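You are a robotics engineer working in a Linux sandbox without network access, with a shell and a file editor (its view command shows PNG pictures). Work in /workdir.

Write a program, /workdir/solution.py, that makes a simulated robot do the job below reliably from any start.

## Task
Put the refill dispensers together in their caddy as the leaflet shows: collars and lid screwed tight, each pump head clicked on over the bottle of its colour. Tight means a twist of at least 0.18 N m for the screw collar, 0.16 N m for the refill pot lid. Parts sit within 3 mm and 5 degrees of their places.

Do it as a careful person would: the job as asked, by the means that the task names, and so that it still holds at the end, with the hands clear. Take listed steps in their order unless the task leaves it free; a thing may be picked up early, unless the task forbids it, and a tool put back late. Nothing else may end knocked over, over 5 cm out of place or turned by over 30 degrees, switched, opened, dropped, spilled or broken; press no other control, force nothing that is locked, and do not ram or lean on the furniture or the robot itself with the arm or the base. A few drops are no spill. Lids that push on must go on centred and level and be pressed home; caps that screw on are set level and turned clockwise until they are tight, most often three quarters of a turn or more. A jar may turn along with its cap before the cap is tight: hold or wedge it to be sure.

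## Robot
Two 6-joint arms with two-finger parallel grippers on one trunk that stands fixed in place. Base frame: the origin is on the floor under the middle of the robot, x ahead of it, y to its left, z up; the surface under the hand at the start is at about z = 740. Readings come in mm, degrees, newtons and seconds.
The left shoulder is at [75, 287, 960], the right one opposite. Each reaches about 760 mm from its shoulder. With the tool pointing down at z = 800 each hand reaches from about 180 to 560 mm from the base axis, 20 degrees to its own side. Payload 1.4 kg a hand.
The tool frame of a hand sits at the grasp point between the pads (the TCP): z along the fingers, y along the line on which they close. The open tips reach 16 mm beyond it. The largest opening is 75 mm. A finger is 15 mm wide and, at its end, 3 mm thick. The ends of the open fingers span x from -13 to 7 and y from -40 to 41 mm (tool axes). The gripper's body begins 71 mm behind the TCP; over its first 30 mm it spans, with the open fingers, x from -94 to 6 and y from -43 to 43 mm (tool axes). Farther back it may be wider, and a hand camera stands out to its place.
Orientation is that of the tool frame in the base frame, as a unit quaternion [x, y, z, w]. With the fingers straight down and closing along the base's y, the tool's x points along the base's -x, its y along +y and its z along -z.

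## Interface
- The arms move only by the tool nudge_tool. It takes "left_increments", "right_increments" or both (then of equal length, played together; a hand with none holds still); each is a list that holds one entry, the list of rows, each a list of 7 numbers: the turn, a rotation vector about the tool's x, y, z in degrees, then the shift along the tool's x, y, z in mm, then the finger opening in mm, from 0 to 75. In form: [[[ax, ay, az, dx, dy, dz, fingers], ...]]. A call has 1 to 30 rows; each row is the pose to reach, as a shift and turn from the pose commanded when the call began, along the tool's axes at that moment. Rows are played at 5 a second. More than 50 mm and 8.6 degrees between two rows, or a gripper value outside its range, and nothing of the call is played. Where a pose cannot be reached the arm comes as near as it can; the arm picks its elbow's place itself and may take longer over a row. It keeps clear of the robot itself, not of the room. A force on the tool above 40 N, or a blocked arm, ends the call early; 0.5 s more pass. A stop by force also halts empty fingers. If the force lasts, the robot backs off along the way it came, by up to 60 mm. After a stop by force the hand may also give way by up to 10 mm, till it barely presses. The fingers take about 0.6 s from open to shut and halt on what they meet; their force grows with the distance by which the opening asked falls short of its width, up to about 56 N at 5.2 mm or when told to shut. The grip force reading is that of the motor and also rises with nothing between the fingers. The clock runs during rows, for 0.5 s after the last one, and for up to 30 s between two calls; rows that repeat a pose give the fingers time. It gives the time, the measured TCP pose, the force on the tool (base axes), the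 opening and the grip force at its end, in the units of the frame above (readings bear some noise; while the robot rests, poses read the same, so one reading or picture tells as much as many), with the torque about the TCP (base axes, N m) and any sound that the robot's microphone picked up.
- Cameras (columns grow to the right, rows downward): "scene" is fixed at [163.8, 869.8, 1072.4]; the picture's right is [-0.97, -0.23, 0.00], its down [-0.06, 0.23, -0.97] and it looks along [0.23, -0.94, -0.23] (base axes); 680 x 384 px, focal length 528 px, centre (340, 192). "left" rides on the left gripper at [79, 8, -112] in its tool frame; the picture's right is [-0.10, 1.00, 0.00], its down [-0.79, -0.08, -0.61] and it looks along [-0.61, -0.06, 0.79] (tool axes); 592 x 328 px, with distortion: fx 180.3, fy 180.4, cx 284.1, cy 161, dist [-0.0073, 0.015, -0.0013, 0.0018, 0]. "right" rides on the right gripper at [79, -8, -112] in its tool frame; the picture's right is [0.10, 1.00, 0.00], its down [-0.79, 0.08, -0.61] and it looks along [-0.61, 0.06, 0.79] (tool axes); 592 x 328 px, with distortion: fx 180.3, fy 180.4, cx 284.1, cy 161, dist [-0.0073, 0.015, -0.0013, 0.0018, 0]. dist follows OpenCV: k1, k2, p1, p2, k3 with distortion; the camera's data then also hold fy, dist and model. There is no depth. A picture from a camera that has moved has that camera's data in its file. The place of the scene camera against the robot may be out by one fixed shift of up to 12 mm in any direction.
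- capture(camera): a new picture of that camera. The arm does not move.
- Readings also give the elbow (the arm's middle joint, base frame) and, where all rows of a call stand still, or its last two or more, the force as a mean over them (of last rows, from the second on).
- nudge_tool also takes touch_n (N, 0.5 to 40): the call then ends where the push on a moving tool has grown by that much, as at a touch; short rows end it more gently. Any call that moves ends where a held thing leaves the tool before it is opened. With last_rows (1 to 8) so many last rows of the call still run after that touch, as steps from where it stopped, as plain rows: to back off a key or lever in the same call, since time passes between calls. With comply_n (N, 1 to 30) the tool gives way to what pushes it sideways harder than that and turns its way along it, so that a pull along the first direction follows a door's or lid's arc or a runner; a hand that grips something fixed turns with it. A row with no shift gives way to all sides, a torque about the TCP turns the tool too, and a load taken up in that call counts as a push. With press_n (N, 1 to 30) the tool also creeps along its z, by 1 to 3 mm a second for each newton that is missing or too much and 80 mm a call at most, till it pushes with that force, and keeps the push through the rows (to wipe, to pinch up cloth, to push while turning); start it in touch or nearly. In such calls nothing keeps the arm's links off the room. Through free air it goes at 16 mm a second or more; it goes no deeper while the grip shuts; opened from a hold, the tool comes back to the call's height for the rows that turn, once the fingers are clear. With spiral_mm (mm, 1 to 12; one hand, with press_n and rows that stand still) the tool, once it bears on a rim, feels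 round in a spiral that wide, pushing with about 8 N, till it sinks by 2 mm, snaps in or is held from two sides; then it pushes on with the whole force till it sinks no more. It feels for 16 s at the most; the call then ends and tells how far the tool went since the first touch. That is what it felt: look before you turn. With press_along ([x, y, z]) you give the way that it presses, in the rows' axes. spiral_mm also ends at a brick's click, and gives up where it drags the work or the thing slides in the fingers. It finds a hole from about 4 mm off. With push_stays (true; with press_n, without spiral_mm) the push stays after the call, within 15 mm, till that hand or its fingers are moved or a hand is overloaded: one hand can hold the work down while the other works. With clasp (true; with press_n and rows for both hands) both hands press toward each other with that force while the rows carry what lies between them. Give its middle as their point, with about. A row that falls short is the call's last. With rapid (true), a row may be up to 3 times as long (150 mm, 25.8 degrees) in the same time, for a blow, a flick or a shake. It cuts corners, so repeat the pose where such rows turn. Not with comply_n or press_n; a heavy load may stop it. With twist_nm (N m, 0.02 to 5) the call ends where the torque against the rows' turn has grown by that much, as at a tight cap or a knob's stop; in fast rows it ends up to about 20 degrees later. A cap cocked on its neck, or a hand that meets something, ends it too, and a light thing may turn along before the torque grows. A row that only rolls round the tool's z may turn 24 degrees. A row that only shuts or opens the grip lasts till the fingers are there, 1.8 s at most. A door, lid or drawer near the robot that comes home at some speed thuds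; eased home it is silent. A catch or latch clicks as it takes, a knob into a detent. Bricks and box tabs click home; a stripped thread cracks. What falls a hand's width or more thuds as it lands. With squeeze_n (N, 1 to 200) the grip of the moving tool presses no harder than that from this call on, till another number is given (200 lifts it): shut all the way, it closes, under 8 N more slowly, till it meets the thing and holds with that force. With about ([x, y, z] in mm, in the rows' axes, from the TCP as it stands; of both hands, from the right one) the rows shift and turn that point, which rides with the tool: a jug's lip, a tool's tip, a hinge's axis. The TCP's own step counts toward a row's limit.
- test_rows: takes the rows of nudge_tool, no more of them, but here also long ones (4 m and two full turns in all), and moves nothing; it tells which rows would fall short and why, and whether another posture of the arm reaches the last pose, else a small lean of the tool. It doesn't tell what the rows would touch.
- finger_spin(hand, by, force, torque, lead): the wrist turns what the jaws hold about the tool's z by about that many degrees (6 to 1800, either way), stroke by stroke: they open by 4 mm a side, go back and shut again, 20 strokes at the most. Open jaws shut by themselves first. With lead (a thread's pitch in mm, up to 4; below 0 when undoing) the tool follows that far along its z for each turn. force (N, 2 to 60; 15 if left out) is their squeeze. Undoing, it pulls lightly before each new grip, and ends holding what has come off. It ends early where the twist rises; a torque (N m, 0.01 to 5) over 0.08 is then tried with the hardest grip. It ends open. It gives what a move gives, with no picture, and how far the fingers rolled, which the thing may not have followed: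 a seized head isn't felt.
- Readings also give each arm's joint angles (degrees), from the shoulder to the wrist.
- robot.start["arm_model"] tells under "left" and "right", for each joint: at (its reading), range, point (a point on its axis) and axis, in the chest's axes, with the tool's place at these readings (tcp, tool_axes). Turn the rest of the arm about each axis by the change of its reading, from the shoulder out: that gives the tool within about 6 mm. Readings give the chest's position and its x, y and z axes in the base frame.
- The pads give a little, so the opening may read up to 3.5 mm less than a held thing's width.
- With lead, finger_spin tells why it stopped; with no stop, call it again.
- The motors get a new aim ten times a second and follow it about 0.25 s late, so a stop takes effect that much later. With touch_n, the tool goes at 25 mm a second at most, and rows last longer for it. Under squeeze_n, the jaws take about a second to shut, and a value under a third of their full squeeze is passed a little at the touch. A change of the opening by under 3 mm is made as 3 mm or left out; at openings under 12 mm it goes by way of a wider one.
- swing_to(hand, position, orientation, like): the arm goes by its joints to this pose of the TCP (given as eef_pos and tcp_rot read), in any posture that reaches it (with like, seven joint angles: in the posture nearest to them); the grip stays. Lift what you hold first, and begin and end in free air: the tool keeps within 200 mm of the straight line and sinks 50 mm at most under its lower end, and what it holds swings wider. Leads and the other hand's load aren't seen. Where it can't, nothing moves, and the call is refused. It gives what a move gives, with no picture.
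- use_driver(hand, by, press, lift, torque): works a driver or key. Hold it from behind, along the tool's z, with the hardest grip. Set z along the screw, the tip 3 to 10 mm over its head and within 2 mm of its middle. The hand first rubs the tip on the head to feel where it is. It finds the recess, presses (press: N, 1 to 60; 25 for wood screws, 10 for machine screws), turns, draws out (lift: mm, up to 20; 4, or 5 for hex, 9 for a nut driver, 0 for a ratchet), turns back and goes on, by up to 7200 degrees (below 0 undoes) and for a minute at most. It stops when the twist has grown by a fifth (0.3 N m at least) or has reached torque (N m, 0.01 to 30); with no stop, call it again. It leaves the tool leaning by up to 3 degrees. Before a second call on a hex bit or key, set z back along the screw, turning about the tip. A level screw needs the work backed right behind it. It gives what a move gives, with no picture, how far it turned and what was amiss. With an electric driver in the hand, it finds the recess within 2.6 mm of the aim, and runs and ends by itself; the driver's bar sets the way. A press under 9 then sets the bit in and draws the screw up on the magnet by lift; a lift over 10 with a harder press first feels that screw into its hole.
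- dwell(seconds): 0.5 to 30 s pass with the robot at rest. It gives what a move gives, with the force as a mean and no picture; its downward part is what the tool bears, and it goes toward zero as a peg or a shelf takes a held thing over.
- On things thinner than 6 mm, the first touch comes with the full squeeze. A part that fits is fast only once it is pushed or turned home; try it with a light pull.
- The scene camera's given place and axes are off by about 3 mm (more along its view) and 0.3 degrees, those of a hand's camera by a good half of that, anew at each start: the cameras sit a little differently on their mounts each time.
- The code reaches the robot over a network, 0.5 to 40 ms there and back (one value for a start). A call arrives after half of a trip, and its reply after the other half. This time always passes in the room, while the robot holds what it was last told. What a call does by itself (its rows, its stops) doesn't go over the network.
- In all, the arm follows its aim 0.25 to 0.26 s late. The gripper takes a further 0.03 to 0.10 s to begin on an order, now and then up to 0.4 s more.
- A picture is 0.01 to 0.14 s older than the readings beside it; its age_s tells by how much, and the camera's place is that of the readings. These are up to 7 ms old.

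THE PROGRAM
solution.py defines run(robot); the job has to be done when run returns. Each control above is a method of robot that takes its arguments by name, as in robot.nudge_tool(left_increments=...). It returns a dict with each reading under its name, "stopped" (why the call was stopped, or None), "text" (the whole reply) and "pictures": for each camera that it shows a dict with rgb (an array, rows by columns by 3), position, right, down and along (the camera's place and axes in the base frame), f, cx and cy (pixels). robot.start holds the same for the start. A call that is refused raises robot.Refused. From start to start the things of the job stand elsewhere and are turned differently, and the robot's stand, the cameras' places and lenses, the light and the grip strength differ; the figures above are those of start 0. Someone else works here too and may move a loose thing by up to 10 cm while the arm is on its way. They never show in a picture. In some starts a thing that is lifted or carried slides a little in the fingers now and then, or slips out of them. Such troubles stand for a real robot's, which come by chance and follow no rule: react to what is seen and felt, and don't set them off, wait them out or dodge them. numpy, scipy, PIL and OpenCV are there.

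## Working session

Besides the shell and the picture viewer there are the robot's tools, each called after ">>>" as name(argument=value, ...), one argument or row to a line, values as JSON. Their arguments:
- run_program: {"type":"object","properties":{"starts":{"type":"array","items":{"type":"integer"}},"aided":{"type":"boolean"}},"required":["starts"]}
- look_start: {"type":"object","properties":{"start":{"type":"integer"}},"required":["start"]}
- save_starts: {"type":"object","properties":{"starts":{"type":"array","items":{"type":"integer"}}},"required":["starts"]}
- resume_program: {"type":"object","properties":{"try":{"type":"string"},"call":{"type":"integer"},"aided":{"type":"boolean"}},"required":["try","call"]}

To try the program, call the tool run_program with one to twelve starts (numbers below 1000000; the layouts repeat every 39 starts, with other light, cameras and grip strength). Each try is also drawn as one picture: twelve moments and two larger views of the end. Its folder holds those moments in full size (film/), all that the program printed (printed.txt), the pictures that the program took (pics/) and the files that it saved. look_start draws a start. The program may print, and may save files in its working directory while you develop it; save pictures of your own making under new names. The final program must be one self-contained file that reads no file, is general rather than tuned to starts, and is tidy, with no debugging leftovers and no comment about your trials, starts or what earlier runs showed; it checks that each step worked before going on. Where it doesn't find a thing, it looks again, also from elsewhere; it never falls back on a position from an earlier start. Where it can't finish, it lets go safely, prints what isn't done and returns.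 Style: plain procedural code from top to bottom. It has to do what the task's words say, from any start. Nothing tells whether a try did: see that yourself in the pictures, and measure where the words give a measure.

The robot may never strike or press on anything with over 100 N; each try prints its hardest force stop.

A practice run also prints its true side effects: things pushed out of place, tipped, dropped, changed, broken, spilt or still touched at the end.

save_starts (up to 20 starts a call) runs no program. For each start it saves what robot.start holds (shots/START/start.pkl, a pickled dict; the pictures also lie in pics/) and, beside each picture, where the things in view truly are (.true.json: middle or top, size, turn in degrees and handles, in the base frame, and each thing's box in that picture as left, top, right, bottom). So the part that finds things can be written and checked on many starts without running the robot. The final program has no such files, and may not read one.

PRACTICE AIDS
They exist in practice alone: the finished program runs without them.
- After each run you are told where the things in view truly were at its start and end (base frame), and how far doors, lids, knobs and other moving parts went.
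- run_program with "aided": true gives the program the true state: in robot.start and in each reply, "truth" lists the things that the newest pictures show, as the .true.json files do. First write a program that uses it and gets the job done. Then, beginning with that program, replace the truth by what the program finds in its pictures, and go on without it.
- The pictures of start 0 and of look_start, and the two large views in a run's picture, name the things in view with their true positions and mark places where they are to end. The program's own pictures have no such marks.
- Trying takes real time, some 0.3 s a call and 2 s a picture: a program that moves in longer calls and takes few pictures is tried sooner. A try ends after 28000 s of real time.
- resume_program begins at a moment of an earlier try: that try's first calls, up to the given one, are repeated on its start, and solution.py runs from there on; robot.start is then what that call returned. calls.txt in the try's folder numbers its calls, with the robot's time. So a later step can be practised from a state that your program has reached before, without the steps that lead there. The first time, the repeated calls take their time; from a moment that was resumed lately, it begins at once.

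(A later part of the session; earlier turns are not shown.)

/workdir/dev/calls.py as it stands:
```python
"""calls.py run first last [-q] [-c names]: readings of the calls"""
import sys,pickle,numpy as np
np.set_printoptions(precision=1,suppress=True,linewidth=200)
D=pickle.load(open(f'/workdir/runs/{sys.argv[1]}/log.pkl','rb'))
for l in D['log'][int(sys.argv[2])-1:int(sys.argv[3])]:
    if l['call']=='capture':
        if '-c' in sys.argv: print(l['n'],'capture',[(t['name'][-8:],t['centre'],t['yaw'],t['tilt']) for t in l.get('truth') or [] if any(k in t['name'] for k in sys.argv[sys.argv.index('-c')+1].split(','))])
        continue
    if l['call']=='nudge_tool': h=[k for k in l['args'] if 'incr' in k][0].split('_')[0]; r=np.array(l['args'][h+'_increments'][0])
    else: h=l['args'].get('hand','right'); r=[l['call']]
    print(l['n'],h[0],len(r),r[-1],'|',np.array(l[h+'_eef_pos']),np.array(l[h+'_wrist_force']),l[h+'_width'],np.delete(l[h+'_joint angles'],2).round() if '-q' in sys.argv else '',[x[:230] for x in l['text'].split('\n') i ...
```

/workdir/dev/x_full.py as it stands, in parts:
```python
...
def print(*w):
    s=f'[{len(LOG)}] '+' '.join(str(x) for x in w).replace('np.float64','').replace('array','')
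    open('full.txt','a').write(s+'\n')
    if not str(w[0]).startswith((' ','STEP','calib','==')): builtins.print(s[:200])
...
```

```bash
cd /workdir; python3 dev/calls.py 049_start51 738 748 -q | cut -c1-220;  python3 dev/calls.py 049_start51 780 793 -q -c head,caddy | cut -c1-330; sed -n 437,460p runs/049_start51/full.txt | cut -c1-250
```

```text
739 l 4 [-0.2 -0.   0.3  0.8 -3.5  3.8  0. ] | [309.4  96.6 904.3] [0.3 0.6 0.8] 16.5 [30. 31. 87. 74. 80. 33.] 
740 l 3 [ 0.3 -0.3 -0.  -0.9  2.8 -1.2  0. ] | [308.5  98.8 902.2] [ 1.7 -0.6 -0.1] 16.5 [30. 31. 88. 74. 80. 33.] 
741 l 2 [ 0.1 -0.2  0.1 -0.7  0.1 -0.4  0. ] | [308.7  99.1 902.1] [ 0.5 -1.2  0. ] 16.5 [30. 31. 88. 73. 80. 33.] 
742 l 6 [-0.3  0.4 -0.7 -0.9 -1.4  6.1  0. ] | [308.9  97.9 899.2] [-0.9  0.3  0.2] 16.5 [30. 31. 88. 73. 80. 33.] 
743 l 3 [-0.1 -0.7  0.5 -2.  -0.8  0.7  0. ] | [310.7  97.2 897.4] [-5.7  3.  -0.7] 16.5 [30. 31. 88. 72. 81. 33.] 
744 l 24 [-0.1 -0.3  0.  -2.   0.1  2.   0. ] | [311.   97.3 897.1] [ 2.5 -0.6  3. ] 16.5 [30. 31. 88. 72. 80. 33.] 
745 l 6 [ -0.8  -1.8   0.2 -14.2  -1.5  11.9   0. ] | [313.1  97.1 895.4] [-2.7  1.7  5.8] 16.5 [30. 32. 87. 73. 81. 33.] 
746 l 6 [ -0.7  -1.6   0.1 -11.3   0.2  10.    0. ] | [313.7  97.1 895.1] [-1.8  1.5 10.2] 16.5 [30. 32. 86. 73. 81. 33.] 
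747 l 5 [-0.6 -1.3  0.1 -7.8  0.5  8.3  0. ] | [314.   97.2 894.2] [-3.   1.4 15.4] 16.5 [30. 33. 86. 73. 81. 33.] 
748 l 5 [-0.6 -1.3  0.1 -7.2  0.6  8.5  0. ] | [314.7  97.4 893.7] [-1.8 -0.3 18.4] 16.5 [30. 33. 86. 73. 81. 33.] 
780 l 2 [ 0.   0.3 -0.2 -2.1  3.5  1.4  0. ] | [307.3  97.8 903.2] [ 4.8 -3.   1.3] 16.5 [30. 30. 88. 73. 80. 34.] 
781 l 2 [-0.   0.1  0.  -0.2  1.   1.1  0. ] | [307.8  99.  902.8] [-0.4 -0.4  0. ] 16.5 [30. 30. 88. 73. 80. 34.] 
782 l 2 [ 0.1 -0.3  0.4  0.3 -1.4 -0.5  0. ] | [307.9  98.5 902.7] [ 0.2 -0.8  0.4] 16.5 [30. 30. 88. 73. 80. 33.] 
783 l 2 [-0.   0.  -0.4  0.1 -0.2  0.   0. ] | [308.   98.9 902.6] [ 0.  -0.7  0.1] 16.5 [30. 30. 88. 73. 80. 33.] 
784 l 7 [-0.4  0.4 -0.1 -0.5 -1.4  6.   0. ] | [308.   96.8 900.6] [ 0.8 -0.6 -0.5] 16.5 [30. 31. 88. 73. 80. 34.] 
785 l 3 [-0.1 -0.8  0.2 -2.9  0.2  0.5  0. ] | [309.8  96.5 898.2] [-1.2  0.  -0.3] 16.5 [30. 31. 88. 72. 80. 34.] 
786 l 24 [-0.1 -0.3  0.  -2.   0.1  2.   0. ] | [310.7  97.5 895.8] [ 1.9 -1.5 -0.2] 16.5 [30. 31. 88. 72. 81. 33.] 
787 l 6 [ -0.8  -1.8   0.1 -15.3  -0.9  11.6   0. ] | [313.5  97.8 892.9] [-5.2  2.9  4.9] 16.5 [30. 32. 87. 72. 81. 33.] 
788 l 6 [ -0.7  -1.6   0.1 -12.3   0.6   9.9   0. ] | [314.9  97.9 890.8] [-5.2  1.1  9.5] 16.5 [30. 33. 86. 73. 81. 33.] 
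789 l 5 [-0.6 -1.3  0.1 -8.   0.3  8.3  0. ] | [315.   98.3 889.5] [-4.1  1.7 12. ] 16.5 [30. 33. 86. 73. 81. 33.] 
790 l 7 [  1.1   5.4  -0.1  29.   -0.7 -31.5   0. ] | [314.3  97.4 892.6] [ 3.7 -3.2 -0.6] 16.5 [30. 33. 86. 73. 81. 33.] 
791 l 2 [ 0.   0.   0.   0.   0.   0.  28.5] | [313.9  96.3 892.7] [-2.2  1.   0.5] 28.4 [30. 33. 86. 74. 81. 33.] 
792 l 8 [  0.1   0.4  -0.4  11.9  -1.3 -41.3  28.5] | [315.9  95.1 932.6] [-0.5  0.5 -0.9] 28.4 [30. 32. 78. 82. 81. 33.] 
793 capture [('le caddy', [309.0, 69.0, 755.0], 88.0, 0), ('ump head', [314.0, -24.0, 871.0], 88.0, 0), ('ump head', [316.0, 38.0, 871.0], 91.0, 0), ('ump head', [318.0, 99.0, 875.0], 87.0, 1)]
[683] STEP the pink head on its bottle
[685]   find head pink [(0.84, 0.89, [324.0, -114.0], 0), (0.59, 0.77, [329.0, -122.0], 90), (0.44, 0.76, [329.0, -106.0], 90)]
[685]  plan head pink [ 323.52 -114.13  757.  ] 0 -80 67 49 [((1.4), 'left', (278, (0.0), 0), (278, (0.0), 0), ([313.53, 108.24, 866.69]), 0)]
[689]   refit head 70 0.97 0.013 [ 1.11 -1.12  0.   -0.   -0.   -0.7 ]
[689]   refit head 70 0.97 0.013 [ 0.   -0.    0.   -0.   -0.   -0.03]
[691]   refit head 69 0.98 0.004 [-1.49 -0.56  0.01 -0.    0.   -0.35]
[691]   refit head 138 0.86 0.017 [ 0.92  0.27  0.08 -0.   -0.    0.09]
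[699]   refit head 43 0.96 0.001 [-1.2  -1.23  0.08 -0.   -0.   -0.07]
[699]   shut 16.5 [-1.65  0.74  4.72  0.23 -0.05  0.06]
[701]   load head 43 0.93 0.006 [-0.04  0.    0.03 -0.02 -0.02 -0.01] 16.5
[702] DROP head [ 322.91 -118.08  795.35]
[704] the pink head on its bottle: it has slipped out of the fingers
[709]   refit caddy 344 0.87 -0.002 [ 0.18 -1.56 -0.15 -0.06 -0.04 -0.  ]
[711]   find head pink [(0.89, 0.93, [325.0, -118.0], 0), (0.64, 0.85, [330.0, -124.0], 90), (0.61, 0.86, [324.0, -109.0], 90)]
[711]  plan head pink [ 324.95 -118.24  757.  ] 0 -81 66 50 [((2.5), 'left', (278, (-15.0), 0), (278, (-15.0), 0), ([313.63, 106.8 , 866.51]), 0)]
[713]   refit head 70 0.97 0.013 [-1.07 -0.21  0.01 -0.    0.    0.33]
[713]   refit head 70 0.97 0.013 [-0.    0.    0.   -0.    0.    0.02]
[715]   refit head 69 0.96 0.008 [ 0.05 -0.3   0.   -0.    0.   -0.23]
[715]   refit head 140 0.96 0.009 [ 0.01  0.1  -0.   -0.    0.   -0.05]
[725]   refit head 40 0.95 -0.012 [ 1.05 -0.17 -0.01 -0.    0.01 -0.23]
[725]   shut 16.5 [-0.25  0.35  4.    0.3  -0.03  0.27]
[727]   load head 39 0.92 -0.009 [ 0.04 -0.06 -0.01 -0.02  0.03 -0.02] 16.5
[730]   refit caddy 295 0.8 -0.001 [-0.84  0.18 -0.06 -0.05  0.02 -0.06]
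[732]   load head 41 0.97 -0.012 [ 0.13 -0.07  0.04 -0.   -0.02 -0.04] 16.5
```

```bash
cd /workdir; cat src/10_geometry.py
```

```text
"""Puts the refill dispensers together in their caddy.

Lengths are in mm and angles in degrees; poses are 4 x 4 matrices in the base frame.
"""
import functools
import itertools
from types import SimpleNamespace

import cv2
import numpy as np
from scipy.linalg import block_diag
from scipy.spatial.transform import Rotation

TABLE = 740.0
UP = np.array([0.0, 0.0, 1.0])
SIDE = {"left": 1.0, "right": -1.0}
JOINT_RANGE = np.array([[-148, 173], [-88, 118], [29, 175], [-88, 88], [2, 178], [-118, 118]], float)
TOOL_DOWN = np.diag([-1.0, 1.0, -1.0])
BACKLASH = np.array([0.12, 0.0, 0.0, 0.0, 0.05, 0.0])
FRICTION = np.array([0.14, 0.35, 0.17, 0.22, 0.22, 0.18])  # degrees by which a moving joint trails
STIFFNESS = np.array([1.35, 1.35, 1.35, 0.175, 0.175, 0.175])  # N m a degree
WRIST_TO_TCP = np.array([-44.0, 0.0, -166.3])

S = SimpleNamespace()  # the robot, its readings and calibration, and what is known of the things


class Mishap(Exception):
    """A step has not gone as planned."""


def note(*words):
    pass


# ---------------------------------------------------------------- geometry and kinematics

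def rot_x(a):
    c, s = np.cos(np.radians(a)), np.sin(np.radians(a))
    return np.array([[1, 0, 0], [0, c, -s], [0, s, c]])


def rot_y(a):
    c, s = np.cos(np.radians(a)), np.sin(np.radians(a))
    return np.array([[c, 0, s], [0, 1, 0], [-s, 0, c]])


def rot_z(a):
    c, s = np.cos(np.radians(a)), np.sin(np.radians(a))
    return np.array([[c, -s, 0], [s, c, 0], [0, 0, 1]])


def rot(vector):
    return cv2.Rodrigues(np.radians(np.asarray(vector, float)))[0]


def rot_vector(R):
    return Rotation.from_matrix(R).as_rotvec(degrees=True)


def pose(position, R=np.eye(3)):
    T = np.eye(4)
    T[:3, :3], T[:3, 3] = R, position
    return T


def inverse(T):
    return pose(-T[:3, 3] @ T[:3, :3], T[:3, :3].T)


def apply(T, points):
    return np.asarray(points, float) @ T[:3, :3].T + T[:3, 3]


def moved(T, step):
    """T shifted by step[:3] and turned about its own origin by step[3:], along the outer axes."""
    return pose(T[:3, 3] + step[:3], rot(step[3:]) @ T[:3, :3])


def difference(A, B):
    """The step that takes B to A."""
    return np.r_[A[:3, 3] - B[:3, 3], rot_vector(A[:3, :3] @ B[:3, :3].T)]


def raised(T, height):
    return pose(T[:3, 3] + UP * height, T[:3, :3])


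def turned(T, centre, vector):
    R = rot(vector)
    return pose(centre + R @ (T[:3, 3] - centre), R @ T[:3, :3])


def unit(v):
    return v / np.maximum(np.linalg.norm(v, axis=-1, keepdims=True), 1e-9)


def wrap(angle, period=360.0):
    return (angle + period / 2) % period - period / 2


def bearing(v):
    return np.degrees(np.arctan2(v[1], v[0]))


def heading(angle):
    return rot_z(angle)[:, 0]


def tilt_of(T):
    return np.degrees(np.arccos(np.clip(T[2, 2], -1, 1)))


def tool_axes(yaw, pitch=0.0, roll=0.0):
    """Fingers down with the camera behind them as seen along yaw; pitch swings them forward."""
    return rot_z(yaw) @ rot_y(-pitch) @ rot_x(roll) @ TOOL_DOWN


def shoulder(hand):
    return np.array([60.0, 300.0 * SIDE[hand], 960.0])


def arm_chain(hand, q):
    """The tool's pose, and a point on each joint's axis with the direction of that axis."""
    s = SIDE[hand]
    R1 = rot_z(-s * q[0])
    R2 = R1 @ rot_y(q[1])
    R3 = R2 @ rot_y(q[2] - 90)
    R4 = R3 @ rot_y(q[3] - 90)
    R5 = R4 @ rot_x(s * (q[4] - 90))
    R6 = R5 @ rot_z(s * q[5])
    points = np.cumsum([shoulder(hand), R1 @ [20, 0, 0], R2 @ [0, 0, 264], R3 @ [245, 0, 60],
                        R4 @ [0, 0, -74], [0, 0, 0]], axis=0)
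    axes = np.array([-s * UP, R1[:, 1], R1[:, 1], R1[:, 1], s * R4[:, 0], s * R5[:, 2]])
    return pose(points[5] + R6 @ WRIST_TO_TCP, R6 @ TOOL_DOWN), points, axes


def forward(hand, q):
    return arm_chain(hand, q)[0]


def jacobian(hand, q, point=None):
    """The step of the tool, or of a point that rides with it, for one degree of each joint."""
    T, points, axes = arm_chain(hand, q)
    lever = (T[:3, 3] if point is None else point) - points
    return np.vstack([np.radians(np.cross(axes, lever)).T, axes.T])


def joints_for(hand, T):
    """The joint angles for a tool pose, or None where it is too far away."""
    s = SIDE[hand]
    R6 = T[:3, :3] @ TOOL_DOWN
    wrist = T[:3, 3] - R6 @ WRIST_TO_TCP - shoulder(hand)
    azimuth = bearing(wrist)
    M = rot_z(-azimuth) @ R6
    pitch = np.arctan2(M[0, 2], M[2, 2])
    x = np.hypot(wrist[0], wrist[1]) - 20 + 74 * np.sin(pitch)
    z = wrist[2] + 74 * np.cos(pitch)
    upper, fore = 264.0, np.hypot(245, 60)
    cosine = (x * x + z * z - upper ** 2 - fore ** 2) / (2 * upper * fore)
    if abs(cosine) > 1:
        return None
    bend = np.arccos(cosine)
    lift = np.arctan2(x, z) - np.arctan2(fore * np.sin(bend), upper + fore * cosine)
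    elbow = bend + np.arctan2(60, 245)
    q = np.degrees([0, lift, elbow, pitch - lift - elbow + np.pi,
                    np.pi / 2 - s * np.arcsin(np.clip(M[1, 2], -1, 1)), s * np.arctan2(M[1, 0], M[1, 1])])
    q[0] = -s * azimuth
    return q


def sag(q):
    """How far the wrist gives way under the hand's weight."""
    return np.array([0, 0, 0, np.sin(np.radians(q[1:4].sum())), 0.35 * np.cos(np.radians(q[4])), 0])


def tool_at(hand, q):
    """Where the tool truly is at these joint readings."""
    return S.stand[hand] @ forward(hand, q + sag(q) + S.zero[hand]) @ S.flange[hand]


def joints_at(hand, T):
    """The joint readings at which the tool truly is at this pose, or None."""
    q = joints_for(hand, inverse(S.stand[hand]) @ T @ inverse(S.flange[hand]))
    return None if q is None else q - S.zero[hand] - sag(q - S.zero[hand])


def joint_room(q):
    """How many degrees the joint nearest to its end has left."""
    return -90.0 if q is None else min((q - JOINT_RANGE[:, 0]).min(), (JOINT_RANGE[:, 1] - q).min())
```

```bash
cd /workdir; cat src/60_clear.py; cat > tmp/w.py <<'E'
import glob,re,collections
d=collections.defaultdict(list); m=collections.defaultdict(list)
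for f in sorted(glob.glob('runs/03[6-9]_*/full.txt')+glob.glob('runs/04[0-8]_*/full.txt')):
    w=None
    for l in open(f):
        if '  shut ' in l: w=float(l.split()[2])
        if '  load ' in l and w:
            p=l.split(); d[p[2]].append((round(float(p[-1])-w,1),w)); m[p[2]].append(float(p[4]))
for k in d: print(k,len(d[k]),sorted(d[k])[:3],sorted(d[k])[-2:],sorted(m[k])[:8])
E
python3 tmp/w.py
```

```text
# ---------------------------------------------------------------- keeping clear

@functools.lru_cache(None)
def gripper_balls(opening):
    """Balls that make up the hand and fill the gap between its fingers, as rows of centre and radius in the tool frame."""
    balls = []
    for z in (16, 10, 3, -4, -12, -20, -29, -38, -48, -56, -62, -70):
        front = np.interp(-z, (-16, 20, 48, 62), (-6, -42, -74, -94))
        thick = np.interp(-z, (-16, 20, 48, 62), (3, 11, 22, 26))
        thin = np.interp(-z, (20, 48), (3, thick))
        for share in np.linspace(0, 1, int((7 - front) / 12) + 2):
            inner, outer = opening / 2, opening / 2 + thick + share * (thin - thick)
            balls += [(7 + share * (front - 7), y, z, 0) for y in (-outer, -inner, 0, inner, outer)]
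    balls += [(x, y, -86, 16) for x in (-79, -56, -32, -9) for y in (-28, -9, 9, 28)]
    balls += [(-44, 0, -120, 32), (-44, 0, -166, 45), (87, 0, -123, 25)] + [(x, 0, -127, 8) for x in (5, 25, 45)]
    return np.array(balls)


@functools.lru_cache(None)
def thing_balls(kind):
    """Points on a thing's skin, in the form of gripper_balls."""
    points = []
    for is_round, low, high in SOLIDS[kind]:
        for z in np.linspace(low[2], high[2], int((high[2] - low[2]) / 12) + 2):
            if is_round:
                points += [high[0] * heading(angle) + z * UP for angle in range(0, 360, 45)]
            else:
                xs, ys = (np.linspace(low[i], high[i], int((high[i] - low[i]) / 14) + 2) for i in (0, 1))
                points += [(x, y, z) for x in xs for y in ys[[0, -1]]] + [(x, y, z) for x in xs[[0, -1]] for y in ys]
    return np.c_[points, np.zeros(len(points))]


def placed(T, balls):
    return np.c_[apply(T, balls[:, :3]), balls[:, 3]]


def gap_to(thing, balls):
    """The least distance between balls and a thing."""
    local = (balls[:, :3] - thing.T[:3, 3]) @ thing.T[:3, :3]
    nearest = np.inf
    for is_round, low, high in SOLIDS[thing.kind]:
        out = np.abs(local - (low + high) / 2) - (high - low) / 2
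        if is_round:
            out = np.c_[np.hypot(local[:, 0], local[:, 1]) - high[0], out[:, 2]]
        distance = np.linalg.norm(np.maximum(out, 0), axis=1) + np.minimum(out.max(1), 0)
        nearest = min(nearest, (distance - balls[:, 3]).min())
    return nearest


def clearance(balls, skip=()):
    """The least distance between balls and the things that stand about, up to 40."""
    nearest = 40.0
    low, high = (balls[:, :3] - balls[:, 3:]).min(0) - nearest, (balls[:, :3] + balls[:, 3:]).max(0) + nearest
    for thing in things_of("shelf", "leaflet", "wall", "cloth", "rack", "bay", *RESTS):
        if thing.held is None and thing not in skip:
            middle, half = extent(thing.kind)
            middle, half = apply(thing.T, middle), np.abs(thing.T[:3, :3]) @ half
            if (middle + half > low).all() and (middle - half < high).all():
                nearest = min(nearest, gap_to(thing, balls))
    return nearest


def headroom(balls):
    """How far the lowest ball is over the table or a board."""
    return (balls[:, 2] - balls[:, 3] - ground_at(balls[:, :3], 5)).min()


def hand_balls(hand):
    """The hand with what it holds."""
    balls, load = gripper_balls(round(width(hand))), S.holding[hand]
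    return balls if load is None else np.vstack([balls, placed(load.held, thing_balls(load.kind))])


def arm_balls(hand, q):
    """Balls that make up the elbow, the forearm and the wrist's motors, in the base frame."""
    _, points, axes = arm_chain(hand, q + S.zero[hand])
    middles = [points[2], (points[2] + points[3]) / 2, points[3], points[4] + 55 * SIDE[hand] * axes[4]]
    return placed(S.stand[hand], np.c_[middles, [55, 45, 45, 42]])


def drawn_in(hand, T):
    """The pose, brought toward the shoulder as far as the arm's reach asks for; or None."""
    inward = unit((shoulder(hand) - T[:3, 3]) * [1, 1, 0])
    for distance in range(0, 160, 10):
        nearer = pose(T[:3, 3] + distance * inward, T[:3, :3])
        if joint_room(joints_at(hand, nearer)) > 3:
            return nearer
    return None


def travel(hand, goal, opening=None):
    """Takes the hand up, across and down to the goal, no higher than it must go to clear everything."""
    if S.working not in (None, hand):
        travel(S.working, parking_pose(S.working))
    S.working = hand
    S.visited.append(goal)
    start, balls = aim(hand), hand_balls(hand)
    if opening is not None:
        balls = np.vstack([balls, gripper_balls(round(opening))])
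    enough = min(4, *(clearance(placed(T, balls)) - 1 for T in (start, goal)))
    is_plumb = np.abs(difference(goal, start)[[0, 1, 3, 4, 5]]).max() < 8
    ways = [(0, [S.aim[hand]], way) for way in [straight(hand, start, goal, 20)] if way and is_plumb]
    for height in () if ways else np.arange(min(start[2, 3], goal[2, 3]), 1100, 20):
        a, b = (drawn_in(hand, raised(T, height - T[2, 3])) if height > T[2, 3] else T for T in (start, goal))
        up, down = (None, None) if a is None or b is None else (straight(hand, start, a, 25), straight(hand, b, goal, 20))
        if up and down:
            qa, qb = up[-1], joints_at(hand, b)
            across = np.vstack([part for q in np.linspace(qa, qb, 4 + int(np.abs(qb - qa).max() / 2.5))
                                for part in (placed(tool_at(hand, q), balls), arm_balls(hand, q) - [0, 0, 0, 12])])
            ends = clearance(np.vstack([placed(tool_at(hand, q), balls) for q in up + down]))
            lack = max(17 - min(clearance(across), headroom(across)), 0) + 3 * max(enough - ends, 0)
            ways.append((lack, up, sweep(hand, qa, qb) + down))
            if lack == 0:
                break
    lack, up, onward = min(ways, key=lambda way: way[0], default=(np.inf, None, None))
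    if lack > 0:
        note("  travel lacks", round(lack, 1))
    if lack > 18:
        raise Mishap("there is no free way")
    play(hand, up + onward + onward[-1:], opening, len(up) - 1)
    check_way(hand)


def stance_cost(hand, T, opening, rise, skip=(), wanted=12.0):
    """How bad it is to come down from a height to pose T and work there; infinite where it cannot be done."""
    q = joints_at(hand, T)
    room = joint_room(q)
    if room < 4 or (room := min(room, joint_room(joints_at(hand, raised(T, rise))))) < 4:
        return np.inf
    balls = placed(T, gripper_balls(round(opening)))
    column = np.vstack([balls + [0, 0, z, 0] for z in np.linspace(0, rise, int(np.ceil(rise / 15)) + 1)])
    gap = min(clearance(np.vstack([column, arm_balls(hand, q)]), skip), headroom(balls[balls[:, 3] > 0]))
    if gap < wanted / 4:
        return np.inf
    failures = sum(np.linalg.norm((T - failed)[:2, 3]) < 12 and np.abs(T - failed)[:3, :3].max() < 0.2 for failed in S.failed)
    return (max(22 - room, 0) / 12) ** 2 + (3 * max(1 - gap / wanted, 0)) ** 2 + (q[5] / 100) ** 2 + 3 * failures
head 560 [(-0.3, 16.6), (-0.3, 16.6), (-0.3, 16.6)] [(0.2, 16.3), (0.2, 16.3)] [0.0, 0.0, 0.41, 0.48, 0.51, 0.52, 0.53, 0.54]
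caddy 102 [(-0.3, 20.7), (-0.2, 20.6), (-0.2, 20.7)] [(0.3, 20.4), (0.3, 20.4)] [0.87, 0.88, 0.89, 0.89, 0.89, 0.9, 0.9, 0.9]
pot 168 [(-0.2, 39.3), (-0.2, 39.3), (0.0, 38.9)] [(0.0, 39.4), (0.0, 39.4)] [0.65, 0.81, 0.81, 0.81, 0.82, 0.84, 0.84, 0.84]
bottle 493 [(-0.3, 39.5), (-0.3, 39.5), (-0.2, 39.1)] [(0.0, 39.5), (0.0, 39.5)] [0.47, 0.66, 0.68, 0.69, 0.71, 0.71, 0.72, 0.72]
insert 144 [(-0.3, 10.9), (-0.3, 11.0), (-0.3, 11.0)] [(0.1, 10.7), (0.2, 10.6)] [0.64, 0.65, 0.66, 0.67, 0.67, 0.68, 0.69, 0.69]
collar 526 [(-1.1, 30.2), (-1.1, 30.2), (-0.5, 29.9)] [(0.2, 29.0), (0.2, 29.0)] [0.0, 0.0, 0.0, 0.0, 0.05, 0.05, 0.07, 0.08]
lid 152 [(-0.3, 42.6), (-0.3, 42.6), (-0.3, 42.6)] [(0.0, 43.2), (0.0, 43.2)] [0.71, 0.74, 0.74, 0.78, 0.79, 0.79, 0.8, 0.8]
```

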